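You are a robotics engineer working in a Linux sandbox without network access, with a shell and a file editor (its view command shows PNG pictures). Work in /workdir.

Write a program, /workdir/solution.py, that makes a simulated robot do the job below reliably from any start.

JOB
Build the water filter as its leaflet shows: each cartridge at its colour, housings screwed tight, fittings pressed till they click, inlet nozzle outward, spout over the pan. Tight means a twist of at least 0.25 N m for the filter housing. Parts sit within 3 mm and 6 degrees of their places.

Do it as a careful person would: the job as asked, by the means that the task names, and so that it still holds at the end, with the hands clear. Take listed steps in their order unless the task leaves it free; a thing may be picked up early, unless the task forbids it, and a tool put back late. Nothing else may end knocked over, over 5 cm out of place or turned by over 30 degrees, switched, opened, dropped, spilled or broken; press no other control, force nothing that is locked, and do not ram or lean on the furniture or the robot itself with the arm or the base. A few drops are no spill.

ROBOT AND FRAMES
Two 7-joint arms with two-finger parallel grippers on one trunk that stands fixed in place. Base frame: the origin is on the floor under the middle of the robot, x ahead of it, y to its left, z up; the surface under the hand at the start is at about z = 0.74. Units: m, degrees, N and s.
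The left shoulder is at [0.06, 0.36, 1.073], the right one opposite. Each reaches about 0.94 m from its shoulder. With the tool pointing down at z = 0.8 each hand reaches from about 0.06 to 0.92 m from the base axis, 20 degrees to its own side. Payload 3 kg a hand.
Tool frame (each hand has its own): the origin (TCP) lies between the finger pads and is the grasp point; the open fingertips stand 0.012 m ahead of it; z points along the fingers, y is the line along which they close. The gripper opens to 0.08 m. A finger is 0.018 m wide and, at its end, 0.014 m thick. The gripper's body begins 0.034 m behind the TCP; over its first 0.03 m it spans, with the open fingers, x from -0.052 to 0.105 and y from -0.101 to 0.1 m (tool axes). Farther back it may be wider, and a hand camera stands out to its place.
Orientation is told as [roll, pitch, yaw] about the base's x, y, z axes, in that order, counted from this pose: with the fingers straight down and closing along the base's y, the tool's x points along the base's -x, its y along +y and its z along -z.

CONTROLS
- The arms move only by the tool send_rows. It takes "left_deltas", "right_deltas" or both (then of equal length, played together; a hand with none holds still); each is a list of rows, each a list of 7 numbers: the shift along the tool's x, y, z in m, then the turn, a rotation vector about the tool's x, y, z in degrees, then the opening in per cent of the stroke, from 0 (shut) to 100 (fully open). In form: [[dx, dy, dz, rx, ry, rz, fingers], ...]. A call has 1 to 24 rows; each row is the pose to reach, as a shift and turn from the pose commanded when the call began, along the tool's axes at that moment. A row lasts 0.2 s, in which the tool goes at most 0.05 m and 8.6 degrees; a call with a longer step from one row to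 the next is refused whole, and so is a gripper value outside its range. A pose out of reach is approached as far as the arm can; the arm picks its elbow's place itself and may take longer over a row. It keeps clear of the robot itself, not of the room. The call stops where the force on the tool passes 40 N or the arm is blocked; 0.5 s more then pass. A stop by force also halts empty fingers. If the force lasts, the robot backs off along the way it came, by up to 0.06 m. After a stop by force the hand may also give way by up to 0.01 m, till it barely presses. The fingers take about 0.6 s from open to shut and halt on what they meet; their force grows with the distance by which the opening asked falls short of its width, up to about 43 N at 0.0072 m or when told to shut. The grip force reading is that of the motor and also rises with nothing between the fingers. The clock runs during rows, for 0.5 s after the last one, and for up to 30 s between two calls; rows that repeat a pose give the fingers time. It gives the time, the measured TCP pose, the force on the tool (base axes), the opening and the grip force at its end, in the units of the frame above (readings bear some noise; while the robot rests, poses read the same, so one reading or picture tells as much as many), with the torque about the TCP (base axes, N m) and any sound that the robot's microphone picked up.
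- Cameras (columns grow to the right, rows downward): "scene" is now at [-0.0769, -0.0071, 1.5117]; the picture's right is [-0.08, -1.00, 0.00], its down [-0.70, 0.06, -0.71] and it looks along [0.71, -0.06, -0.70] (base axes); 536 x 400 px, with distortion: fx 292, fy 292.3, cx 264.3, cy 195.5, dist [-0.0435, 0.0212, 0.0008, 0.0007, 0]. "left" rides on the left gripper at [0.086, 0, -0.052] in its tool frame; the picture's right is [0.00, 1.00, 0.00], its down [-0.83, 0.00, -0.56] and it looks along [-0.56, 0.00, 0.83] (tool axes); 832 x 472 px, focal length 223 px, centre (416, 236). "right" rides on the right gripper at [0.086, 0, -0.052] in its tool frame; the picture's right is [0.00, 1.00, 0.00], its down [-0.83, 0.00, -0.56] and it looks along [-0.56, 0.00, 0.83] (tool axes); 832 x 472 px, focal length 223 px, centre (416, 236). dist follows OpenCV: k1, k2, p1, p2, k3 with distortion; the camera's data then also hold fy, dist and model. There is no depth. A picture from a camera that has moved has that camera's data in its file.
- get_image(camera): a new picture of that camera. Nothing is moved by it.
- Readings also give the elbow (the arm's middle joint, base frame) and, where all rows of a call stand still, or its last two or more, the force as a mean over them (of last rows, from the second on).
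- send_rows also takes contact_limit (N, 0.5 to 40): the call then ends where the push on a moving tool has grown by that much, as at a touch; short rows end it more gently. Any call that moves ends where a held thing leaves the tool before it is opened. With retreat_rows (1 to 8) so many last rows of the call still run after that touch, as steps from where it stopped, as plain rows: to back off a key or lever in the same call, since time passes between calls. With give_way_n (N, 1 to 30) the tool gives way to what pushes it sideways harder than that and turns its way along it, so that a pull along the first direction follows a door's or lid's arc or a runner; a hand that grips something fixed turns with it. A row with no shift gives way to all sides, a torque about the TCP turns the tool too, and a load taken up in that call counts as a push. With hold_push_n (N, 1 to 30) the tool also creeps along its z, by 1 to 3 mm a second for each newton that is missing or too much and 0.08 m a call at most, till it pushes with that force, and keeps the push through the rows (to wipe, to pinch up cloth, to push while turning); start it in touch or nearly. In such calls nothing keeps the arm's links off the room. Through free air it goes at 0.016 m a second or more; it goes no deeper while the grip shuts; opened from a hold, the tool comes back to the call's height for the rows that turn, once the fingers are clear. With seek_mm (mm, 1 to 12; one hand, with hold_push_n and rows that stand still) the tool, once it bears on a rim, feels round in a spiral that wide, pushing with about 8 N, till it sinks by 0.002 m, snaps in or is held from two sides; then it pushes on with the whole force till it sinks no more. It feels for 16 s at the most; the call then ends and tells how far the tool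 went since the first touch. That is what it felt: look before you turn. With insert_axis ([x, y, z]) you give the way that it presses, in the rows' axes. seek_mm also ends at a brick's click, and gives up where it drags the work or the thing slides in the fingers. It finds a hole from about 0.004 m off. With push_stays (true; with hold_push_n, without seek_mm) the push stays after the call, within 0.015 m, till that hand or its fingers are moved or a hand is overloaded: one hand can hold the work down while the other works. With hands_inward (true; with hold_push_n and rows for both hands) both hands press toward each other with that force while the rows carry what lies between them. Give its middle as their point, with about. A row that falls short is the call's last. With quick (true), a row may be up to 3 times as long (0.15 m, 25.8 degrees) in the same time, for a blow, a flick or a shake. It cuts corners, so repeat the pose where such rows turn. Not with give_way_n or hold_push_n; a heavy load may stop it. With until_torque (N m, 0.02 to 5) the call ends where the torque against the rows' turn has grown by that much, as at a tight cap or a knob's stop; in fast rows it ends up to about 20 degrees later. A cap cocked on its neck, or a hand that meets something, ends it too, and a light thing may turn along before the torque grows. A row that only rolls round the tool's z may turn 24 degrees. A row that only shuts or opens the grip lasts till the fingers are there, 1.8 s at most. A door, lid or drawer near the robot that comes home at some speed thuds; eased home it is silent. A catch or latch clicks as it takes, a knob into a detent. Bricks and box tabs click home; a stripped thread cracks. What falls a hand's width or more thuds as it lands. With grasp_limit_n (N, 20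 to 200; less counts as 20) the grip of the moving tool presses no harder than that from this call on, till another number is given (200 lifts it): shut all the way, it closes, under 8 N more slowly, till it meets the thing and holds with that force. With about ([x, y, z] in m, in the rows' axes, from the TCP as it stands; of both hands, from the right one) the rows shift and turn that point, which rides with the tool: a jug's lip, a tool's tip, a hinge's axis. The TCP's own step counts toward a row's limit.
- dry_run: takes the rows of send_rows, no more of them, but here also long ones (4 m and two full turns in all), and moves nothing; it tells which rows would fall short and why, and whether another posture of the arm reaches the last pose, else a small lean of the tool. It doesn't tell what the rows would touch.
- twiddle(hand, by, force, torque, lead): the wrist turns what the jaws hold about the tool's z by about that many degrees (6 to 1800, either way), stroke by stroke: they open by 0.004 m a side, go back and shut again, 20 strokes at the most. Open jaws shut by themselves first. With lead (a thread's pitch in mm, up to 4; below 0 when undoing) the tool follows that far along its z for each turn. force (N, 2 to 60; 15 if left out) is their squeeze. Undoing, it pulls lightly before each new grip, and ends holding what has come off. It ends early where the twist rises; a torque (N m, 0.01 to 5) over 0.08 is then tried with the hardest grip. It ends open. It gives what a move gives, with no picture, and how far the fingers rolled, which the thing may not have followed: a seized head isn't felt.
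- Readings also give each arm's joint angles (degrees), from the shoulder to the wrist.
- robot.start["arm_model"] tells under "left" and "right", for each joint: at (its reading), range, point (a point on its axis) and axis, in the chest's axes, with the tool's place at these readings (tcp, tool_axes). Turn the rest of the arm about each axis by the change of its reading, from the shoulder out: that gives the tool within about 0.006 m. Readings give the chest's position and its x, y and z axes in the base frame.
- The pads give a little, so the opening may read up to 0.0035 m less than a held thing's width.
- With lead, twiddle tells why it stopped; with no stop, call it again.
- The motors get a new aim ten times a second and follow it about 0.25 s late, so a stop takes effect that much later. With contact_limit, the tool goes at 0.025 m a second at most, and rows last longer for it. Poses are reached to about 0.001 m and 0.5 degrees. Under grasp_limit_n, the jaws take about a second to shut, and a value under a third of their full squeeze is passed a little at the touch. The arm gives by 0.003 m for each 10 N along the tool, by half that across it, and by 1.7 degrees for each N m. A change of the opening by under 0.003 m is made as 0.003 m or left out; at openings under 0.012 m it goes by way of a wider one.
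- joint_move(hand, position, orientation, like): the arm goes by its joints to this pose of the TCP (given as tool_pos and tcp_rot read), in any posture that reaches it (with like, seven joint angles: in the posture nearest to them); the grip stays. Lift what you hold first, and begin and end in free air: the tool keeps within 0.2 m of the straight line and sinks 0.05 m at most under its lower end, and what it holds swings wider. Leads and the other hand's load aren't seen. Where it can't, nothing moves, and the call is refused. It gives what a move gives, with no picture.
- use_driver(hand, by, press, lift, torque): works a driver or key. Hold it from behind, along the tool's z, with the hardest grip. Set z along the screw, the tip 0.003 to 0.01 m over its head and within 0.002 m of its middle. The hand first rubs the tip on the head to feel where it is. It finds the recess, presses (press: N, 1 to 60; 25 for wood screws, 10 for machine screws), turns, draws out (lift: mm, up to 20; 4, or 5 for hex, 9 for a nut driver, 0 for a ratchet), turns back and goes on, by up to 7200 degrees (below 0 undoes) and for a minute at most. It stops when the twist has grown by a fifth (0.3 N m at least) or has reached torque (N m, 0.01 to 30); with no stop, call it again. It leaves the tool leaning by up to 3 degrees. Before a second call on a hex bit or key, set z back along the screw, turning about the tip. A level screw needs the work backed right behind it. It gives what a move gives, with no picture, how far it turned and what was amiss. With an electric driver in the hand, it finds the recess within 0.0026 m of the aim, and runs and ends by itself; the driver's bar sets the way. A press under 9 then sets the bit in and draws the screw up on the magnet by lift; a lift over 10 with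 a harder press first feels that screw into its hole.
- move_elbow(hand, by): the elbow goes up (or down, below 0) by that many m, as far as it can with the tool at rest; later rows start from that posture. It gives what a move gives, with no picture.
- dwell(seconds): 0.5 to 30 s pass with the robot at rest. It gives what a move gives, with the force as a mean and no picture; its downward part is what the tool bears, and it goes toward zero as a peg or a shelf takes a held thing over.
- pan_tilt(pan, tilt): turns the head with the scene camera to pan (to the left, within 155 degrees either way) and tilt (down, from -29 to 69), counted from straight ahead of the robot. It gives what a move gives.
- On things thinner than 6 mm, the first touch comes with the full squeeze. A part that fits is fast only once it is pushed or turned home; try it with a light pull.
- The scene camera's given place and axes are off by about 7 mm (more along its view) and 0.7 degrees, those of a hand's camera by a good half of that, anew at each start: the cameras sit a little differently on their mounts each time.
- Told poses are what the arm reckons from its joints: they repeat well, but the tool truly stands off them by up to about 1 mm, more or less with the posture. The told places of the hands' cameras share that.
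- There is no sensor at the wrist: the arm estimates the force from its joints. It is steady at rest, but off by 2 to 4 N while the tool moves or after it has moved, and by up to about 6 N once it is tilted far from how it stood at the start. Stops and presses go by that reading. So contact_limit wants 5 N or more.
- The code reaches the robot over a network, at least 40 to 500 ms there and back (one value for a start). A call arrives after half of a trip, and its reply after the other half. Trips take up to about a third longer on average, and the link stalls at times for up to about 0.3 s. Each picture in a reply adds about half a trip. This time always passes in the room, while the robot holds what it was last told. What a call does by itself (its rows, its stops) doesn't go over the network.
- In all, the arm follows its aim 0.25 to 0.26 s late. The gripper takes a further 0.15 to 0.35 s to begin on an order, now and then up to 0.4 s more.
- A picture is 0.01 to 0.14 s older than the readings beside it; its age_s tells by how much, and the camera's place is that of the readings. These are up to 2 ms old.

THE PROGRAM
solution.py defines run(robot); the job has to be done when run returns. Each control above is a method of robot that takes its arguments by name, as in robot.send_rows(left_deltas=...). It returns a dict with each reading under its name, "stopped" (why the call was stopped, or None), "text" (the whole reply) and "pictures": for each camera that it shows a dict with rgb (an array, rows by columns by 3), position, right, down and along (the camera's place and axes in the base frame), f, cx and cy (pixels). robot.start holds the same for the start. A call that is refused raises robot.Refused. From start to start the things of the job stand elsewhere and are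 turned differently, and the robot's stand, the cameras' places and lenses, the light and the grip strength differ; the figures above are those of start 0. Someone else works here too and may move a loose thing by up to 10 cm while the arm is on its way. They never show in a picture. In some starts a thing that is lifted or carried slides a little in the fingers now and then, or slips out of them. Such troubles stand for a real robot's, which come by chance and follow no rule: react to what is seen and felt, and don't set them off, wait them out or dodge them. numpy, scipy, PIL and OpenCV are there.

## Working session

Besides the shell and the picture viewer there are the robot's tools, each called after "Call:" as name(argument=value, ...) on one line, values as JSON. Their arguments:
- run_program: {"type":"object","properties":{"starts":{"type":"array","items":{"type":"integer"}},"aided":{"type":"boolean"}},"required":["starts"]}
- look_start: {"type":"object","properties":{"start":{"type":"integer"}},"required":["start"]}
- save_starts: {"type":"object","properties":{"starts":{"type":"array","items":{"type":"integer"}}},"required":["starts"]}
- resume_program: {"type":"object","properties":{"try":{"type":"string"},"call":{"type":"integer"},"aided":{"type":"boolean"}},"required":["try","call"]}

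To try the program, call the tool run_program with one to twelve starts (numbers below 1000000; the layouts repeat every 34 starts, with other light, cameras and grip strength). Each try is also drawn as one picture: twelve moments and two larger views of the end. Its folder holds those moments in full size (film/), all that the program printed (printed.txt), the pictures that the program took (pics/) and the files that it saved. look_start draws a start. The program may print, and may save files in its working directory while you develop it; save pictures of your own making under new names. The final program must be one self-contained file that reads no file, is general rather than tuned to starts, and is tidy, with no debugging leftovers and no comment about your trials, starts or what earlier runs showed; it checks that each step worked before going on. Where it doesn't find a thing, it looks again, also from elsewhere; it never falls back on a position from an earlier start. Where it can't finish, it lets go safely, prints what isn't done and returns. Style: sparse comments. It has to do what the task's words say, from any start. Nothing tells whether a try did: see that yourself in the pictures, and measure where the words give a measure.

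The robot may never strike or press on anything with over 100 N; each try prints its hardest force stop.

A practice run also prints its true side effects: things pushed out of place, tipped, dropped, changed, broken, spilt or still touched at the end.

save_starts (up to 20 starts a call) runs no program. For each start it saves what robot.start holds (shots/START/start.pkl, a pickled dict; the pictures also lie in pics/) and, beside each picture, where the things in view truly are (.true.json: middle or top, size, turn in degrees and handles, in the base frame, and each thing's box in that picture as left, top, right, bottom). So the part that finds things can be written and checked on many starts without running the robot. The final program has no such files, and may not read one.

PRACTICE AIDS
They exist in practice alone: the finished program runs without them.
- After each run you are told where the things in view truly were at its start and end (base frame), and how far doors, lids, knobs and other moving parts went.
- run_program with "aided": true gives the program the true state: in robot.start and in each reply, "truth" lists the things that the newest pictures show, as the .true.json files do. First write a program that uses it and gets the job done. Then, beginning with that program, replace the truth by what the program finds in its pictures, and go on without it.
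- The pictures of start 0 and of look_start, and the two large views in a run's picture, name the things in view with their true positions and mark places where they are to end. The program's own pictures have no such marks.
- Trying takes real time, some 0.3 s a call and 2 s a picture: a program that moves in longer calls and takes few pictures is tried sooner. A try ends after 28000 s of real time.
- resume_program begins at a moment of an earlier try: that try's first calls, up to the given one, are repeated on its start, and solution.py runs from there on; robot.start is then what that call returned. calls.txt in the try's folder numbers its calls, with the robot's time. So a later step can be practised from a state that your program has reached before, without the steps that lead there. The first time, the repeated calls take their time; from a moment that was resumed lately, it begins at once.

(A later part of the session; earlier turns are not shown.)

```bash
cd /workdir; wc -l src/*.py; cat dev/b.sh; ls runs | tail -5
```

```text
   238 src/a_geom.py
   169 src/b_models.py
   408 src/c_vision.py
   286 src/d_arm.py
    90 src/e_bench.py
   168 src/f_plan.py
   211 src/g_eyes.py
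   229 src/h_hands.py
   258 src/i_job.py
  2057 total
#!/bin/bash
# b.sh 'python settings'  -> solution.py with dev hooks
cd /workdir; cat src/[a-z]_*.py dev/hooks.py > solution.py; echo "$1" >> solution.py; python -c "import ast;ast.parse(open('solution.py').read())"
025_start8
026_start15
027_start15
028_start15
029_start15
```

```bash
cd /workdir; cat src/d_arm.py
```

```text
# The arms.

DOWN = frame(np.diag([-1.0, 1.0, -1.0]))
EASY = np.radians([0, 20, 0, 100, 0, 60, -45])
REST = np.array([0.3, 0.36, 1.15])
PALM_CLOUD = Cloud(PALM, 0.01)
FINGER_CLOUD = Cloud(fingers(0)[4:], 0.004)


class Trouble(Exception):
    """A step didn't go as it should."""


def hand_clearance(poses, gaps, obstacles, cap=0.02):
    """Room round the hand at each pose; its body counts as 2 mm thicker than it is."""
    room = PALM_CLOUD.clearance(poses, obstacles, cap + 0.002) - 0.002
    free = room > min(cap, 0) - 0.002
    out = np.broadcast_to(shift(np.multiply.outer(gaps, Y / 2)), poses.shape)[free]
    sides = np.array([poses[free] @ out, poses[free] @ turn(Z, 180) @ out])
    room[free] = np.minimum(room[free], FINGER_CLOUD.clearance(sides, obstacles, cap).reshape(2, -1).min(0))
    return room


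class Arm:
    """One arm. Its anchor turns the poses it tells into the frame of the filter's base, and its datum is that anchor as calibrated.

    Its mount is the camera's pose on the tool.
    """

    def __init__(self, robot, side):
        self.robot, self.side, self.sign = robot, side, 1 if side == 'left' else -1
        model, picture = robot.start['arm_model'][side], robot.start['pictures'][side]
        chest = frame(np.array(robot.start['chest axes']).T, robot.start['chest position'])
        self.zero, self.limits = np.radians(model['at']), np.radians(model['range']).T
        self.limits[0, 3] = np.radians(30)
        self.pivots, self.axes = apply(chest, model['point']), unit(np.array(model['axis']) @ chest[:3, :3].T)
        self.tool = chest @ frame(np.array(model['tool_axes']).T, model['tcp'])
        self.read(robot.start)
        u, _, v = np.linalg.svd(np.c_[picture['right'], picture['down'], picture['along']])
        self.anchor = self.datum = SAME
        self.mount, self.balance = inverse(self.told) @ frame(u @ v, picture['position']), np.ones(3)
        self.aim, self.opening, self.load, self.width, self.clicks = self.told, self.gap, None, 0.0, 0

    @property
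    def pose(self):
        return self.anchor @ self.told

    def read(self, reply):
        get = lambda name: np.array(reply[f'{self.side}_{name}'])
        self.told = frame(Rotation.from_euler('xyz', get('tcp_rot'), degrees=True).as_matrix(), get('tool_pos')) @ DOWN
        self.gap, self.q = float(get('finger_gap')), np.radians(get('joint angles'))
        self.stopped, self.text = reply['stopped'], reply['text']

    def chain(self, q):
        """Tool poses, and each joint's pivot and axis, for rows of joint angles."""
        T, pivots, axes = self.anchor, [], []
        for pivot, axis, change in zip(self.pivots, self.axes, (q - self.zero).T):
            K = np.cross(np.eye(3), axis)
            R = np.eye(3) + np.sin(change)[:, None, None] * K + (1 - np.cos(change))[:, None, None] * (K @ K)
            T = T @ frame(R, pivot - R @ pivot)
            pivots.append(T[:, :3, :3] @ pivot + place(T))
            axes.append(T[:, :3, :3] @ axis)
        return T @ self.tool, np.stack(pivots, 1), np.stack(axes, 1)

    def strain(self, q, easy=EASY):
        """How awkward postures are, and the slope of that."""
        weight = np.array([0.15, 0.1, 0.4, 0.1, 0.1, 0.1, 0.02])
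        over = q - np.clip(q, self.limits[0] + 0.45, self.limits[1] - 0.45)
        return (weight * (q - easy) ** 2 + 6 * over ** 2).sum(-1), 2 * weight * (q - easy) + 12 * over

    def converge(self, goals, q, easy=None):
        """Joint angles for the goals, going on from q and drawn toward an easy posture; NaN where there are none."""
        q, free = np.array(np.broadcast_to(q, (len(goals), 7))), np.ones(7)
        for k in range(15 if easy is None else 40):
            tool, pivots, axes = self.chain(q)
            error = np.c_[place(goals) - place(tool), 0.3 * rotvec(goals @ inverse(tool))]
            J = np.concatenate([np.cross(axes, place(tool)[:, None] - pivots), 0.3 * axes], 2) * free[..., None]
            pull = -0.25 * self.strain(q, easy)[1] if k < 30 and easy is not None else 0 * q
            rest = error - (pull[:, None] @ J)[:, 0]
            step = pull + (J @ np.linalg.solve(J.swapaxes(1, 2) @ J + 2e-4 * np.eye(6), rest[..., None]))[..., 0]
            wanted = q + step / np.maximum(1, abs(step).max(1, keepdims=True) / 0.35)
            q = np.clip(wanted, *self.limits + [[0.1], [-0.1]])
            free = q == wanted
        return np.where(norm(error)[:, None] < 0.001, q, np.nan)

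    def balls(self, q):
        """Middles and radii of balls that cover the forearm and the wrist."""
        _, pivots, axes = self.chain(q)
        wrist, (forearm, across, down) = pivots[:, 5], -self.sign * axes[:, 4:].swapaxes(0, 1)
        wrist = wrist + across * ((pivots[:, 6] - wrist) * across).sum(1, keepdims=True)
        head = pivots[:, 6] + down * ((wrist - pivots[:, 6]) * down).sum(1, keepdims=True)
        balls = [(pivots[:, 3], 0.11), *[(head + down * t, 0.047) for t in (-0.04, 0, 0.03)], ((head + wrist) / 2, 0.052),
                 *[(wrist + across * t, 0.054) for t in (-0.015, 0.02, 0.055, 0.085)],
                 *[(wrist - forearm * t + across * side, r) for t, side, r in
                   ((0.05, 0.083, 0.05), (0.1, 0.075, 0.048), (0.15, 0.055, 0.05), (0.2, 0.015, 0.064), (0.25, 0, 0.064), (0.31, 0, 0.07))]]
        return np.stack([middle for middle, _ in balls], 1), np.array([radius for _, radius in balls])

    def link_clearance(self, q, obstacles):
        middles, radii = self.balls(q)
        return (distance(obstacles, middles) - radii).min(1)

    def elbow_room(self, q):
        """How far the hand and the forearm keep from the upright column in which the other arm is parked."""
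        middles, radii = self.balls(q)
        middles = np.concatenate([middles, place(self.chain(q)[0] @ shift(0, 0, -0.08))[:, None]], 1)
        return (norm((middles - apply(self.anchor, REST * (1, -self.sign, 1)))[..., :2]) - np.r_[radii, 0.11]).min(1) - 0.16

    def postures(self, goals, obstacles):
        """The easiest posture for each goal and its cost, which is infinite where there is none."""
        seeds = np.radians([[0, 20, 0, 100, j5, 60, j7] for j5, j7 in ((0, -45), (60, -160), (-60, 70), (60, 70), (-60, -160))])
        best, least, left = np.zeros((len(goals), 7)), np.full(len(goals), np.inf), np.arange(len(goals))
        for elbow in (0, -1, 1):
            easy = EASY + np.eye(7)[2] * elbow
            q = self.converge(np.repeat(goals[left], len(seeds), 0), np.tile(seeds, (len(left), 1)), easy)
            found, q = np.isfinite(q[:, 0]), np.nan_to_num(q)
            room = np.minimum(self.link_clearance(q, obstacles), self.elbow_room(q))
            cost = np.where(found & (room > 0.003), self.strain(q)[0] + np.clip(1 - room / 0.02, 0, 1), np.inf)
            k = cost.reshape(len(left), -1).argmin(1) + np.arange(len(left)) * len(seeds)
            best[left], least[left] = q[k], cost[k]
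            left = left[np.isinf(cost[k]) & found.reshape(len(left), -1).any(1)]
            if not len(left):
                break
        return best, least + self.crossing(goals)

    def crossing(self, goals):
        """The cost of reaching across the chest."""
        x, y, _ = place(inverse(self.anchor) @ goals).T
        return 4 * (np.maximum(-self.sign * y - 0.05, 0) / 0.15 * np.clip((0.62 - x) / 0.2, 0, 1)) ** 2

    def clearance(self, poses, obstacles, cap=0.02):
        room = hand_clearance(poses, max(self.gap, self.opening), obstacles, cap)
        if self.load:
            room = np.minimum(room, self.load.kind.cloud.clearance(poses @ self.load.pose, obstacles, cap))
        return room

    def call(self, control, aim=None, **arguments):
        """Use a control and keep track of the commanded pose, of clicks and of the load; True if the arm got there."""
        try:
            self.read(getattr(self.robot, control)(**arguments))
        except self.robot.Refused as refusal:
            raise Trouble(f'{control} was refused: {refusal}')
        arrived = not self.stopped and 'out of reach' not in self.text
        self.aim = aim if arrived and aim is not None else self.told
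        heard = ' '.join(line for line in self.text.splitlines() if line.startswith('heard'))
        self.clicks += heard.count('snap') + heard.count('click') - heard.count('pop')
        if self.load and ('left the tool' in (self.stopped or '') or self.gap < self.width / 2):
            self.let_go().lose()
            raise Trouble('the part slipped out of the fingers')
        return arrived

    def hold(self, part, pose):
        self.load, self.width, part.pose, part.held = part, self.gap, pose, True

    def let_go(self):
        part, self.load = self.load, None
        part.pose, part.held = self.pose @ part.pose, False
        return part

    def slide(self, goal, step=0.02, **options):
        """Go straight to the goal, by that far a row; True if nothing stopped the arm."""
        start, goal = self.aim, inverse(self.anchor) @ goal
        n = int(max(norm(place(goal) - place(start)) / step, norm(rotvec(goal @ inverse(start))) / 0.1)) + 1
        for poses in np.array_split(between(start, goal, np.arange(1, n + 1) / n), (n + 23) // 24):
            steps = inverse(self.aim) @ poses
            rows = np.c_[place(steps), np.degrees(rotvec(steps)), np.full(len(steps), min(100, self.opening / 0.0008))]
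            if not self.call('send_rows', poses[-1], **{self.side + '_deltas': rows.tolist()}, **options):
                return False
        return True

    def glide(self, goal, obstacles):
        """Go straight to the goal: briskly in free air, and feeling for a touch where room is short."""
        poses = between(self.pose, goal, np.linspace(0, 1, int(norm(place(goal) - place(self.pose)) / 0.004) + 2))
        tight = ndimage.maximum_filter1d(self.clearance(poses, obstacles, 0.006) < 0.005, 3)[1:]
        for k in np.flatnonzero(np.r_[tight[1:] != tight[:-1], True]):
            if not self.slide(poses[k + 1], **({'step': 0.003, 'contact_limit': 9} if tight[k] else {})):
                raise Trouble(f'the arm was stopped on its way: {self.stopped}')

    def lower(self, goal, force):
        """Go down toward the goal, and past it, till the push reaches the force; how far above the goal that is."""
        end = lifted(goal, -0.005 - force * 0.00035)
        self.slide(end, max(0.0008, norm(place(end) - place(self.anchor @ self.aim)) / 23.5), contact_limit=force)
        return self.pose[2, 3] - goal[2, 3]

    def grip(self, opening):
        self.opening = opening
        self.slide(self.anchor @ self.aim)

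    def look(self):
        self.call('dwell', self.aim, seconds=0.5)
        return View(self, self.robot.get_image(camera=self.side)['pictures'][self.side])

    def way_out(self, pose, obstacles):
        """The way up from a pose that has the most room, per unit of height, and how high it stays free."""
        rises = np.arange(0, 0.3, 0.008)
        ways = np.array([Z, Z - X * 0.4, Z - X, Z + Y * 0.5, Z - Y * 0.5, Z - X * 0.7 + Y, Z - X * 0.7 - Y, Z + X * 0.4])
        rooms = []
        for way in ways:
            rooms.append(self.clearance(shift(np.outer(rises, way)) @ pose, obstacles, 0.008))
            if rooms[-1].min() >= min(0.006, rooms[-1][0] - 0.001):
                return way, np.inf
        k = np.argmax([room[1:].min() for room in rooms])
        tight = rooms[k] < min(0.0005, rooms[k][0] - 0.001)
        return ways[k], pose[2, 3] + rises[tight][0] - 0.008 if tight.any() else np.inf

    def route(self, goal, q, obstacles, least):
        """Poses and postures that lead to the goal through free air, above the least height but no higher than need be.

        The first and the last leg are straight; the joints turn evenly in those between.
        """
        ends, postures = np.array([self.pose, goal]), np.array([self.q, q])
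        ways, ceilings = (np.array(x) for x in zip(*[self.way_out(end, obstacles) for end in ends]))
        tight = min(0.008, self.link_clearance(postures, obstacles).min() - 0.005)
        heights = sorted([0, *np.arange(0.8, 1.07, 0.02), 1.1, 1.15], key=lambda height: (height < least, abs(height - least)))
        for back, height in [(0, h) for h in heights] + list(itertools.product((0.1, 0.2, 0.3), (0.96, 1.02, 1.08, 1.15))):
            raised = shift(ways * np.maximum(np.minimum(height, ceilings) - ends[:, 2, 3], 0)[:, None]) @ ends
            over = self.converge(raised, postures)
            if np.isnan(over).any():
                raised = shift(-0.4 * np.maximum(raised[:, 2, 3] - ends[:, 2, 3], 0)[:, None] * X) @ raised
                over = self.converge(raised, postures)
                legs = np.vstack([between(a, b, np.linspace(0.1, 1, 20)) for a, b in zip(ends, raised)])
                if np.isnan(over).any() or self.clearance(legs, obstacles).min() < 0.004:
                    continue
            drawn = self.converge(shift(-np.clip(raised[:, 0, 3] + 0.2, 0, back)[:, None] * X) @ raised, over)
            stops = np.array([over[0], *drawn[np.isfinite(drawn[:, 0]) & (back > 0)], over[1]])
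            path = np.vstack([np.linspace(a, b, int(abs(b - a).max() / 0.025) + 2) for a, b in zip(stops, stops[1:])])
            poses = self.chain(path)[0]
            near = norm(place(poses)[:, None] - place(raised)) + 0.1 * norm(rotvec(poses[:, None] @ inverse(raised)))
            if self.link_clearance(path, obstacles).min() > tight and \
                    (self.clearance(poses, obstacles) >= np.minimum(0.004 + 0.3 * near.min(1), 0.014)).all():
                return raised, stops
        return None, None

    def rise(self, obstacles, height=0.93):
        way, ceiling = self.way_out(self.pose, obstacles)
        if min(height, ceiling) > self.pose[2, 3] + 0.002:
            self.glide(shift(way * (min(height, ceiling) - self.pose[2, 3])) @ self.pose, obstacles)

    def escape(self, obstacles):
        """Rise; where that seems to be barred or is stopped, feel for a way up. Then draw away from the other arm."""
        with contextlib.suppress(Trouble):
            self.rise(obstacles)
        for way in (Z, unit(Z - self.pose[:3, 2]), unit(Z - X), Z):
            if self.pose[2, 3] < 0.9:
                self.slide(shift(way * min(0.92 - self.pose[2, 3], 0.2)) @ self.pose, 0.005, contact_limit=7)
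        if self.elbow_room(self.q[None])[0] < 0.02:
            self.glide(shift(0, 0.12 * self.sign, 0) @ self.pose, obstacles)

    def fly(self, goal, q, obstacles, least=0.0):
        """Go to the place from which a straight leg leads down to the goal; False if there is no way."""
        raised, stops = self.route(goal, q, obstacles, least)
        if raised is None:
            return False
        if norm(place(raised[0]) - place(self.pose)) > 0.002:
            self.glide(raised[0], obstacles)
        path = [p for a, b in zip(stops, stops[1:]) if abs(b - a).max() > 0.02
                for p in np.linspace(a, b, int(abs(b - a).max() / 1.2) + 2)[1:]] or stops[-1:]
        for pose, like in zip([*self.chain(np.array(path))[0][:-1], raised[1]], path):
            told = inverse(self.anchor) @ pose
            orientation = Rotation.from_matrix((told @ DOWN)[:3, :3]).as_euler('xyz', degrees=True)
            if not self.call('joint_move', told, hand=self.side, position=place(told).tolist(),
                             orientation=orientation.tolist(), like=np.degrees(like).tolist()):
                raise Trouble(f'the arm was stopped on its way: {self.stopped}')
        return True

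    def reach(self, goals, costs, obstacles, height=0.0):
        """Go to that height above the cheapest of the goals that the arm can get to; which one that is."""
        ranked = np.argsort(costs)[:min(480, np.isfinite(costs).sum())]
        for order in (ranked[k:k + 60] for k in range(0, len(ranked), 60)):
            q, strain = self.postures(goals[order], obstacles)
            q = self.converge(lifted(goals[order], height), q)
            totals = np.nan_to_num(costs[order] + 0.5 * strain + 0.1 * abs(q - self.q).max(1), nan=np.inf, posinf=np.inf)
            for k in np.argsort(totals)[:min(3, np.isfinite(totals).sum())]:
                goal = lifted(goals[order[k]], height)
                if self.fly(goal, q[k], obstacles):
                    if norm(place(goal) - place(self.pose)) > 0.002:
                        self.glide(goal, obstacles)
                    return order[k]
        raise Trouble('the place is out of reach')

    def solids(self):
        """The arm, roughly, as an obstacle for the other one."""
        pivots = self.chain(self.q[None])[1][0] * 1e3
        joints = [pivots[0], pivots[3], pivots[5], pivots[6]]
        return moved(self.pose, PALM + fingers(self.gap)) + [rod(a, b, 150, 'any') for a, b in zip(joints, joints[1:])]
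```

```bash
cd /workdir; cat src/e_bench.py src/f_plan.py
```

```text
# What is on the bench, and finding it.

LARGE = [CARTRIDGES[2], HOUSING, CARTRIDGES[1], CARTRIDGES[0], SPOUT]
SMALL = [RING, COLLAR, PAN, KNOB, LINK, GRID, ELBOW, SIEVE, VALVE, STOPPER]
BENCH = (-0.36, 0.24), (-0.56, 0.6)


class Part:
    """One part: its pose is None while it is missing, and counts from the tool while it is held.

    last is where it went missing, failed the tool poses with which it couldn't be taken, stage how it was last set down,
    trust how sure its way of lying is, studied whether it has just been seen from all sides, pushes how often it was pressed
    or screwed in its seat, fast whether it was felt or heard to be home, and seat where it is fitted.
    """

    def __init__(self, kind):
        self.kind, self.failed, self.pushes, self.trust = kind, [], 0, 0.0
        self.held = self.fast = self.studied = False
        self.pose = self.last = self.stage = self.seat = None

    def settle(self, found, pose):
        self.pose, self.trust = pose, min(found.lead, 0.3)

    def solids(self):
        return moved(self.pose, self.kind.solids)

    def lose(self):
        self.last, self.pose, self.stage, self.seat = self.pose, None, None, None


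class Bench:
    def __init__(self):
        self.parts = [Part(kind) for kind in LARGE + SMALL for _ in range({HOUSING: 3, RING: 3, LINK: 2}.get(kind, 1))]
        self.vacant = []

    def placed(self, *without):
        return [p for p in self.parts if p.pose is not None and not p.held and p not in without]

    def loose(self, *without):
        return [p for p in self.placed(*without) if not p.seat]

    def known(self, *without):
        return FIXED + [solid for p in self.placed(*without) for solid in p.solids()]

    def unsure(self):
        """Where the tall parts that are missing may be."""
        solids = moved(SPOUT.homes[0], SPOUT.solids) if self.missing(SPOUT) else []
        for last in (p.last for p in self.missing() if p.kind in LARGE):
            anywhere = block((-380, 240), (-440, 640), (740, 875), 'any')
            solids.append(anywhere if last is None else post(740, 875, 300, 'any', at=place(last)[:2] * 1e3))
        return solids

    def missing(self, kind=None):
        return [p for p in self.parts if p.pose is None and kind in (None, p.kind)]

    def taken(self, point):
        """Whether a point lies in or right at a known part, its hollows included, or where a close look has shown nothing."""
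        parts = self.known()[len(FIXED):]
        return distance(ROOM[1:] + self.vacant + [Solid(s.pose, s.half, '', s.is_round) for s in parts], point) < 0.002

    def sweep(self, kind, views, area, tries, least):
        """Look for the missing parts of one kind: on their stands, and wherever their colour shows in the area."""
        grid = lattice(*area, (0.744, 0.79 + min(kind.radius, 0.07)), 0.004)
        for home in kind.homes:
            if self.missing(kind) and not self.taken(apply(home, kind.points[0])):
                search = Search(kind, views, self.known(), place(home), 0.01)
                found = search.best([], [home])
                if found and found.edges > 0.38 and found.seen > 0.5 and mismatch(kind, home, found.pose)[0] < 0.006:
                    self.missing(kind)[0].settle(found, search.rested(found).pose)
        if not self.missing(kind):
            return
        for spot in hot_spots([Window(view, self.known()) for view in views], kind.key, grid, 40):
            if self.missing(kind) and tries >= 0 and not self.taken(spot):
                search = Search(kind, views, self.known(), spot, kind.radius)
                found = search.best(search.around(spot))
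                if not found or found.edges < 0.22:
                    continue
                afloat = kind.cloud.clearance(found.pose, self.known(*self.loose()))[0] > 0.007
                if found.quality > least + 0.2 * afloat and not self.taken(place(found.pose)):
                    self.missing(kind)[0].settle(found, search.rested(found).pose)
                else:
                    tries -= 1

    def take_stock(self, views):
        for kinds, tries, least in ((LARGE, 1, 0.55), (LARGE, 2, 0.48), (SMALL, 2, 0.6), (SMALL, 3, 0.54), (LARGE + SMALL, 6, 0.46)):
            for kind in kinds:
                if self.missing(kind):
                    self.sweep(kind, views, BENCH, tries, least)


# Choosing where to look from, and how to take a part so that it can be put where it has to go.


def viewpoints(arm, centre, size, screens, obstacles, others):
    """Tool poses from which the camera sees a thing past the screens, and from another side than the other eyes; with costs."""
    sides = [Z] + [(turn(Z, a) @ turn(Y, t))[:3, 2] for t in (20, 38, 55) for a in range(0, 360, 30)]
    eyes = np.array([centre + side * (0.115 + size) * k for side in sides for k in (1, 1.3, 1.7, 2.2)])
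    probes = centre + DIRECTIONS[:100:5] * size * 0.6
    probes = probes[distance(screens, probes) > 0] if (distance(screens, probes) > 0).any() else probes
    costs = 6 * (cast(screens, eyes[:, None], probes - eyes[:, None]) < 0.98).mean(1) + 2 * np.log(norm(eyes - centre))
    for other in others:
        costs += 3 * np.clip(1 - angle(eyes - centre, other - centre) / 55, 0, 1)
    turns = np.array([turn(Z, yaw) @ turn(Y, pitch) @ DOWN for yaw in range(0, 360, 30) for pitch in (0, 28)])
    tools = (shift(eyes)[:, None] @ turns @ shift(-place(arm.mount))).reshape(-1, 4, 4)
    costs = np.repeat(costs, len(turns)) + 0.3 * (1 + tools[:, 2, 2] > 0.01)
    local = apply(inverse(tools), probes)
    q = apply(inverse(arm.mount), local)
    hidden = cast(fingers(arm.gap) + PALM[:2], place(arm.mount), local - place(arm.mount)) < 1
    costs += 6 * (hidden | (abs(q[..., :2]) > q[..., 2:] * (1.3, 0.8)).any(-1)).mean(1)
    costs += 2 * norm(place(tools) - place(arm.pose)) + 0.35 * norm(rotvec(tools @ inverse(arm.pose)))
    best = np.argsort(costs)[:1200]
    best = best[arm.clearance(tools[best], obstacles) > 0.018]
    return tools[best], costs[best]


def comfort(rise):
    """The cost of a tool's lean, from how much its fingers point up: none straight down, and infinite from below."""
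    lean = np.degrees(np.arccos(np.clip(-rise, -1, 1)))
    return np.where(lean < 100, (lean / 60) ** 2 + np.maximum(lean - 90, 0), np.inf)


def pad_depth(points):
    """How far points in the tool's frame lie inside the edges of the pads."""
    return np.minimum(0.009 - abs(points[..., 0]), np.minimum(points[..., 2] + 0.006, 0.012 - points[..., 2]))


def holds(grips, pose, lean, step):
    """Families of tool poses, in a part's frame, that put the pads on its grips and differ in place only; with costs."""
    up = pose[2, :3]
    level = unit(np.cross(Z, up) + 1e-6 * X)
    for line, width, axis in grips:
        across = [axis, -axis] if axis is not None else turn(Z, np.arange(0, 360, step))[:, :3, :3] @ level
        length, along = norm(line[1] - line[0]), unit(line[1] - line[0])
        points = np.linspace(*line, int(length / 0.001) + 1)
        places = line.mean(0) + along * np.linspace(-1, 1, 23 if length > 0.005 else 29)[:, None] * (length / 2 + 0.012)
        for y in (y for y in across if abs(up @ y) < 0.6):
            aside = np.cross(y, along)
            tcps = (places[:, None] + aside * np.arange(-0.01, 0.011, 0.002)[:, None]).reshape(-1, 3)
            for R in turn(y, np.arange(0, 360, 15 if abs(up[2]) > 0.8 else 7.5))[:, :3, :3] @ np.c_[aside, y, along]:
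                if -up @ R[:, 2] > np.cos(np.radians(lean)):
                    depth = pad_depth((points - tcps[:, None]) @ R)
                    span = np.clip(depth / 0.002, 0, 1).sum(1) * 0.001
                    costs = 2 * np.clip(1 - span / min(length + 0.001, 0.013), 0, 1) + 2 * abs(up @ y)
                    costs += 2 * np.clip(1 - depth.max(1) / 0.007, 0, 1) ** 2 + 20 * abs((tcps - line[0]) @ aside)
                    costs += 15 * norm(np.cross(tcps, up)) + 15 * np.maximum(tcps @ up, 0)
                    costs += np.clip(1 - pad_depth((points - up * 0.004 - tcps[:, None]) @ R).max(1) / 0.004, 0, 1.5)
                    fit = (depth.max(1) > min(0.0022, length / 5)) & (span > (min(0.0045, length / 2) if length > 0.005 else 0))
                    if fit.any():
                        yield frame(R, tcps[fit]), costs[fit], width, line.mean(0)


def room_cost(room):
    return np.where(room > 0.0003, 1.5 * np.clip(1 - room / 0.003, 0, 1) ** 2 + 0.4 * np.clip(1 - room / 0.008, 0, 1), np.inf)


def backed(tools, way):
    """Tool poses drawn back between the planes of the pads: along the fingers where those point down, else as nearly upward as can be."""
    closing, back = tools[..., :3, 1], -tools[..., :3, 2]
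    upward = unit(Z - closing * closing[..., 2:])
    share = np.clip((45 - angle(back, upward)) / 15, 0, 1)[..., None]
    return shift(unit(share * back + (1 - share) * upward) * np.asarray(way)[..., None]) @ tools


def way_in(tools, gaps, obstacles, heights=(0, 0.007, 0.018, 0.035, 0.06)):
    """The least room round the open hand on its way down to each pose."""
    room = np.full(len(tools), 0.008)
    for height in heights:
        free = room > 0
        room[free] = np.minimum(room[free], hand_clearance(backed(tools[free], height), gaps[free], obstacles, 0.008))
    return room


def way_off(tools, widths, obstacles, sink=0.0):
    """The least room round the hand where it puts a part: shut and pushing that much deeper, then open on its way up."""
    shut = hand_clearance(lifted(tools, -sink), widths, obstacles, 0.001)
    return np.where(shut > 0.0003, way_in(tools, np.minimum(0.08, widths + 0.007), obstacles), shut)


def leading(groups, costs, count):
    """The cheapest few of each group, by index."""
    order = np.lexsort((costs, groups))
    rank = np.arange(len(order)) - np.searchsorted(groups[order], groups[order])
    return order[(rank < count) & np.isfinite(costs[order])]


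class Plan:
    """How to move a part: the tool's pose on it before and after closing, the width and the opening there, and where it may go."""

    def __init__(self, cost, part, arm, posture, tool, closed, width, gap, goals):
        self.cost, self.part, self.arm, self.posture, self.stage = cost, part, arm, posture, None
        self.tool, self.closed, self.width, self.gap, self.goals = tool, closed, width, gap, goals


class Planner:
    """Plans for one part as it lies now, up to some lean of the tool. Rough ones may take it endwise or askew."""

    def __init__(self, part, obstacles, arms, lean=92, rough=False):
        self.part, self.obstacles, self.arms, self.costs = part, obstacles, arms, np.zeros(0)
        kind, pose, families = part.kind, part.pose, []
        for tools, costs, width, middle in holds(kind.grips + kind.tips * rough, pose, lean, 5 if rough and kind in LARGE else 15):
            for skew in (0, -15, 15, -30, 30) if rough and abs(pose[2, 2]) < 0.8 and kind.radius < 0.04 else (0,):
                families.append((about(middle, turn(pose[2, :3], skew)) @ tools, tools, costs + abs(skew) / 20, costs * 0 + width))
        if not families:
            return
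        middles, slack = np.array([frame(tools[0, :3, :3], place(tools).mean(0)) for tools, *_ in families]), 0.009 + kind.radius / 3
        likely = PALM_CLOUD.clearance(pose @ middles, obstacles, 1e-4 - slack) > -slack
        families = [family for family, keep in zip(families, likely) if keep] or families[:1]
        tools, closed, costs, widths = (np.concatenate(column) for column in zip(*families))
        family = np.repeat(np.arange(len(families)), [len(f[0]) for f in families])
        costs += 1.5 * np.clip(1 - distance(kind.solids, place(closed @ arms[0].mount)) / 0.05, 0, 1)
        for failed in part.failed:
            costs += 2.5 * (norm(rotvec(pose @ tools @ inverse(failed))) < 0.3)
        k = np.flatnonzero(hand_clearance(pose @ tools, widths + 0.005, obstacles, 0.001) > 0.0003)
        k = k[hand_clearance(closed[k], widths[k] + 0.0005, kind.solids, 0.001) > -0.0003]
        k = k[leading(family[k], costs[k] + RANDOM.uniform(0, 0.4, len(k)), 8 if rough else 20)]
        gaps = np.minimum(0.08, widths[k] + np.array([0.024, 0.016, 0.01, 0.006])[:, None])
        totals = np.array([cost + room_cost(way_in(pose @ tools[k], gap, obstacles + moved(pose, kind.solids)))
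                           for gap, cost in zip(gaps, (0.1, 0, 0.25, 0.7))])
        costs, gaps = totals.min(0) + costs[k] + comfort((pose @ tools[k])[:, 2, 2]), gaps[totals.argmin(0), np.arange(len(k))]
        first, strains = k[leading(family[k], costs, 1)], np.full((len(families), len(arms)), np.inf)
        if len(first):
            strains[family[first]] = np.transpose([arm.postures(pose @ tools[first], obstacles)[1] for arm in arms])
        fit = np.isfinite(costs + strains[family[k]].min(1))
        self.costs, self.gaps, k = costs[fit], gaps[fit], k[fit]
        self.tools, self.closed, self.widths, self.family, self.strains = tools[k], closed[k], widths[k], family[k], strains[family[k]]

    def best(self, targets, extra, lean=1.0, sink=0.0):
        """The cheapest plan that brings the part to one of the targets, or None. The lean at the target is weighted."""
        if not len(targets) or not len(self.costs):
            return None
        bounds = self.costs[:, None] + lean * comfort(targets[:, 2, :3] @ self.closed[:, :3, 2].T).T + extra
        strains = 0.5 * np.minimum(*[strain[:, None] + arm.crossing(targets) for arm, strain in zip(self.arms, self.strains.T)])
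        hopes = bounds + strains + RANDOM.uniform(0, 0.3, bounds.shape)
        order = np.argsort(hopes, None)[:np.isfinite(hopes).sum()]
        plans, tried = [], set()
        for first in range(0, min(len(order), 20000), 1000):
            k, t = np.unravel_index(order[first:first + 1000], bounds.shape)
            if plans and min(plan.cost for plan in plans) < hopes[k, t].min() + 1.5:
                break
            room = way_off(targets[t] @ self.closed[k], self.widths[k], self.obstacles, sink)
            costs, pairs = bounds[k, t] + room_cost(room), self.family[k] * len(targets) + t
            best = sorted((n for n in leading(pairs, costs, 1) if pairs[n] not in tried), key=(costs + strains[k, t]).__getitem__)[:60]
            tried.update(pairs[best])
            plans += self.reachable(costs[best], k[best], targets[t[best]], (targets, extra)) if best else []
        return min(plans, key=lambda plan: plan.cost, default=None)

    def reachable(self, costs, chosen, targets, goals):
        plans = []
        ends = np.stack([self.part.pose @ self.tools[chosen], targets @ self.closed[chosen]], 1).reshape(-1, 4, 4)
        for arm in self.arms:
            q, strain = arm.postures(ends, self.obstacles)
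            above = arm.converge(backed(ends, 0.04), q).reshape(-1, 2, 7)
            totals = costs + 0.5 * strain.reshape(-1, 2).sum(1) + 0.15 * np.ptp(above, axis=1).max(1)
            plans += [Plan(total, self.part, arm, postures[0], self.tools[k], self.closed[k], self.widths[k], self.gaps[k], goals)
                      for total, k, postures in zip(totals, chosen, above) if np.isfinite(total)]
        return plans
```

```bash
cd /workdir; cat src/h_hands.py
```

```text
# Taking parts, setting them down and fastening them.

PROBES = np.array([(0, 0), (1.2, 0), (-1.2, 0), (0, 1.1), (0, -1.1), (2.3, 0), (-2.3, 0), (1.3, 1.3), (-1.3, -1.3), (1.3, -1.3), (-1.3, 1.3)]) / 1e3
PUSHES = (20, 27, 34)
TIGHT = (LINK, SIEVE, STOPPER, VALVE, KNOB)
# For pressing from above: the opening on the way down, the opening at work, and how far below the part's top the fingertips are.
TOPS = {LINK: (0.022, 0.022, 0), RING: (0.046, 0.046, 0), VALVE: (0.026, 0.0085, 0.0103), SPOUT: (0.03, 0, 0.047)}
# For turning a part in its socket: the place to hold it, the tool's yaw there, and the opening.
HANDLES = {ELBOW: ((0, 0, 0.008), 90, 0.045), SPOUT: ((-0.044, 0, 0.073), 0, 0.03)}


class Worker(Lookout):
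    def take(self, plan):
        part, arm = plan.part, self.use(plan.arm)
        before, obstacles = part.pose, self.obstacles()
        hover = backed(before @ plan.tool, 0.04)
        part.failed.append(hover)
        arm.rise(obstacles)
        arm.grip(plan.gap)
        if not arm.fly(hover, plan.posture, obstacles, 0.93):
            raise Trouble('there is no free way')
        views = [arm.look()]
        self.audit(views, [p for p in self.bench.loose() if p.kind in LARGE])
        arm.glide(hover, obstacles)
        views.append(arm.look())
        part.failed.pop()
        studied, part.studied = part.studied, False
        if not (self.locate(part, views, True) or studied) or np.any(np.array(mismatch(part.kind, before, part.pose)) > (0.008, 14)):
            self.study(part, views[:1])
            raise Trouble(f'the {part.kind.name} lies otherwise than it seemed')
        self.audit(views[1:], [] if studied else [part])
        grasp = frame((spin(Z * rotvec(part.pose @ inverse(before))[2]) @ hover)[:3, :3], place(part.pose @ plan.tool))
        as_it_lay = self.close_on(plan, grasp)
        if not arm.slide(lifted(arm.pose, 0.008), 0.002, contact_limit=10):
            arm.slide(grasp, 0.002, contact_limit=5)
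            self.release().fast = True
            part.failed.append(grasp)
            raise Trouble(f'the {part.kind.name} holds against a pull')
        arm.glide(lifted(arm.pose, 0.032), self.obstacles())
        self.inspect(as_it_lay)

    def close_on(self, plan, grasp):
        """Go down and shut the fingers; how the part lay between them before."""
        part, arm, obstacles = plan.part, plan.arm, self.obstacles()
        grasps = backed(grasp, np.arange(5) * 0.0005)
        room = hand_clearance(grasps, plan.gap, obstacles, 0.0003)
        if room.max() < -0.0007:
            raise Trouble('there is no room for the fingers')
        grasp = grasps[(room - 0.2 * np.arange(5) * 0.0005).argmax()]
        part.failed.append(grasp)
        arm.glide(backed(grasp, 0.04), obstacles)
        arm.glide((lifted if part.kind is RING else backed)(grasp, 0.004), obstacles)
        if part.kind is RING:
            short = arm.lower(grasp, 5)
            # With a slanted hand, the finger that rests inside the ring sinks as it shuts.
            arm.slide(lifted(arm.pose, max(abs(grasp[2, 1]) * (plan.gap - 0.005) / 2 - 0.0005, 0)), 0.002)
        else:
            arm.slide(grasp, 0.001, contact_limit=7)
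            short = abs(arm.pose[2, 3] - grasp[2, 3])
        if short > 0.0028:
            raise Trouble('the fingers have met something')
        arm.grip(0)
        skew = norm(rotvec(plan.tool @ inverse(plan.closed)))
        if not -0.0038 < arm.gap - plan.width < 0.002 + skew * part.kind.radius:
            arm.grip(plan.gap)
            raise Trouble(f'the fingers have missed the {part.kind.name}')
        held = as_it_lay = inverse(arm.pose) @ part.pose
        if arm.gap - plan.width < 0.002:
            # The pads centre and square what they hold, but leave it as it lay within their plane.
            ideal = inverse(plan.closed)
            held = ideal @ plan.tool @ held
            held = nudge(ideal, np.r_[place(held) - place(ideal), rotvec(held @ inverse(ideal))] * (1, 0, 1, 0, 1, 0))
        arm.hold(part, held)
        part.failed.pop()
        part.fast, part.pushes = False, 0
        return as_it_lay

    def carry(self, targets, extra, height, sink=0.0):
        """Bring the held part to that height above the best of the targets; that target."""
        arm, obstacles = self.arm, self.obstacles()
        tools = targets @ inverse(arm.load.pose)
        room = way_off(tools, np.full(len(tools), arm.gap), obstacles, sink)
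        costs = extra + comfort(tools[:, 2, 2]) + np.where(room > -0.0025, np.minimum(room_cost(room), 3), np.inf)
        return targets[arm.reach(tools, costs, obstacles, height)]

    def release(self):
        """Open as wide as there is room for, and draw back the clearest way."""
        arm, part = self.arm, self.arm.let_go()
        part.trust = 0.3 * (mismatch(part.kind, part.kind.levelled(part.pose), part.pose)[1] < 8)
        gaps = np.minimum(0.08, arm.gap + np.array([0.026, 0.018, 0.012, 0.008, 0.0045]))
        free = hand_clearance(np.array([arm.pose] * len(gaps)), gaps, self.obstacles(part)) > 0.001
        arm.grip(gaps[free.argmax() if free.any() and part.kind is not RING else -1])
        back = -arm.pose[:3, 2]
        legs = [shift(np.outer(np.linspace(0.004, 0.045, 10), way)) @ arm.pose for way in (Z, unit(Z + back), back)]
        arm.glide(max(legs, key=lambda leg: arm.clearance(leg, self.obstacles(), 0.003).sum())[-1], self.obstacles())
        return part

    def set_down(self, targets, extra):
        tool = self.carry(targets, extra, 0.012) @ inverse(self.arm.load.pose)
        self.arm.lower(tool, 5)
        self.check(self.release(), True)

    def enter(self, seat, target, forces):
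        """Feel for the way into the seat, round where it is seen to be; the tool's pose for the part at home, and how far above that it is."""
        arm, height = self.arm, seat.entry
        for look in sorted({seat.entry, min(seat.entry, 0.03)}, reverse=True):
            if not arm.slide(lifted(target @ inverse(arm.load.pose), look + 0.006), 0.005, contact_limit=6):
                raise Trouble(f'the {seat.kind.name} has met something above its seat')
            self.register([self.inspect()], place(target))
            height = look
        across, tries = unit(np.cross(arm.pose[:3, 1], Z)), 2
        for a, b in PROBES:
            tool = shift(a * across + b * np.cross(Z, across)) @ target @ inverse(arm.load.pose)
            arm.slide(lifted(tool, height + 0.003), 0.004)
            for force in forces:
                height = arm.lower(tool, force)
                if height < 0.003:
                    break
            if height > seat.entry + 0.002:
                raise Trouble(f'the {seat.kind.name} has met something above its seat')
            if tries and seat.kind in TIGHT and seat.inside <= height < seat.entry - 0.004:
                (tool, height), tries = self.wriggle(tool, height, force), tries - 1
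            if height < seat.inside:
                return tool, height
            arm.slide(lifted(arm.pose, 0.003), 0.004)
        raise Trouble(f"the {seat.kind.name} doesn't go in")

    def wriggle(self, tool, height, force):
        """Tilt a part that sticks halfway about its lower end; the tool's pose with which it goes deepest, and how high it stays."""
        arm, tried = self.arm, [(tool, height)]
        end = place(tool @ arm.load.pose) - Z * arm.load.kind.middle
        for tilt in (3.5, -3.5, 7, -7, None):
            trial = min(tried, key=lambda t: t[1])[0] if tilt is None else about(end, turn(tool[:3, 1], tilt)) @ tool
            arm.slide(lifted(arm.pose, max(height + 0.002 - tried[-1][1], 0.0005)), 0.004)
            arm.slide(lifted(trial, max(height + 0.002, tried[-1][1])), 0.004)
            tried.append((trial, arm.lower(trial, force)))
            if tried[-1][1] < max(0.003, height - 0.0028):
                break
        return tried[-1]

    def insert(self, seat):
        arm, part, clicks = self.arm, self.arm.load, self.arm.clicks
        target = lifted(self.carry(seat.targets(), 0, seat.entry - seat.hold + 0.008, seat.sink), -seat.hold)
        firm = seat.snaps and norm(place(inverse(part.pose))[:2]) < 0.012
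        tool, height = self.enter(seat, target, (6, 12, 20) if firm else (6, 10) if seat.snaps else (5,))
        for force in PUSHES if firm else ():
            if arm.clicks == clicks:
                arm.lower(tool, force)
        self.release()
        part.fast = arm.clicks > clicks if seat.snaps else height < 0.002 and not seat.hold
        if seat.snaps and part.fast:
            part.pose = target
        else:
            part.pose = lifted(seat.pose, 0.003) if part.kind is RING else part.pose
            self.check(part)

    def come_over(self, part, point, yaws, gap):
        """Bring the tool straight above a point of a seated part; its pose at that point."""
        arm = self.use(self.handy(point))
        arm.rise(self.obstacles(), point[2] + 0.04)
        arm.grip(gap)
        tools = shift(point) @ turn(Z, yaws) @ DOWN
        costs = room_cost(way_in(tools, np.full(len(tools), gap), self.obstacles(part)) + 0.001)
        return tools[arm.reach(tools, costs, self.obstacles(), 0.035)]

    def press(self, seat, part):
        """Press a part home from above: a link on both caps, the valve and a ring on their shoulders, the spout by its pipe."""
        wide, gap, below = TOPS.get(part.kind, (0, 0, 0))
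        yaws = np.arange(0, 360, 180 if part.kind in (LINK, SPOUT) else 30)
        tool = self.come_over(part, place(seat.pose) + Z * (part.kind.middle - below + 0.012), yaws, wide)
        arm, clicks, part.pushes = self.arm, self.arm.clicks, part.pushes + 1
        self.register([arm.look()], place(seat.pose))
        arm.glide(lifted(tool, max(part.pose[2, 3] - seat.pose[2, 3], 0) + 0.004), self.obstacles())
        arm.grip(gap)
        for force in PUSHES if seat.snaps else (10,):
            if arm.clicks == clicks:
                arm.lower(tool, force)
        arm.grip(wide)
        arm.slide(lifted(tool, below + 0.03))
        part.fast = arm.clicks > clicks
        if part.fast:
            part.pose = part.kind.nearest(seat.pose, part.pose)
        else:
            self.check(part)

    def swivel(self, seat, part, askew):
        """Turn the elbow or the spout back by that many degrees in its socket. Its catch pops, and should click again."""
        handle, yaw, gap = HANDLES[part.kind]
        tool = self.come_over(part, apply(part.pose, handle), askew + yaw + np.array([0, 180]), gap)
        arm, clicks = self.arm, self.arm.clicks
        if not arm.slide(tool, 0.003, contact_limit=8):
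            raise Trouble(f'the fingers have met the {part.kind.name}')
        arm.grip(0)
        arm.slide(about(place(seat.pose), turn(Z, -askew)) @ tool, 0.0005, until_torque=0.6)
        arm.grip(gap)
        arm.slide(lifted(arm.pose, 0.05))
        part.pose, part.fast, part.pushes = seat.pose, arm.clicks >= clicks, 0

    def centre(self, seat, part):
        """Sweep a ring that lies across its boss to the middle."""
        offset = (place(part.pose) - place(seat.pose)) * (1, 1, 0)
        yaws = np.degrees(np.arctan2(offset[1], offset[0])) + np.array([90, 270, 75, 105, 255, 285])
        tool = self.come_over(part, place(seat.pose) + offset / 2 + Z * 0.015, yaws, 0.08)
        arm, part.pushes = self.arm, part.pushes + 1
        arm.slide(tool, 0.003, contact_limit=6)
        arm.opening = 0.056
        arm.slide(shift(-offset / 2) @ arm.pose, 0.001, contact_limit=8)
        arm.grip(0.07)
        arm.slide(lifted(arm.pose, 0.04))
        part.pose = lifted(seat.pose, 0.006)
        self.check(part)

    def screw(self, seat, part):
        """Turn a housing by its cap till the twist rises; one that has seized too high is undone first."""
        cap = place(part.pose) + Z * (HOUSING.middle - 0.007)
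        tool = self.come_over(part, np.r_[(cap + place(seat.pose))[:2] / 2, cap[2]], np.arange(0, 360, 15), 0.072)
        arm, part.pushes = self.arm, part.pushes + 1
        if not arm.slide(tool, 0.003, contact_limit=8):
            raise Trouble('the fingers have met the housing')
        if part.fast:
            arm.call('twiddle', hand=arm.side, by=-450, force=30, torque=0.8, lead=-3)
        arm.call('twiddle', hand=arm.side, by=1200, force=20, torque=0.45, lead=3)
        part.fast = 'twist at the wrist rose' in arm.text
        part.pose = lifted(part.pose, max(arm.pose[2, 3] - tool[2, 3], seat.pose[2, 3] - part.pose[2, 3]))
        arm.grip(0.072)
        arm.glide(lifted(arm.pose, 0.035), self.obstacles())
        self.check(part)
```

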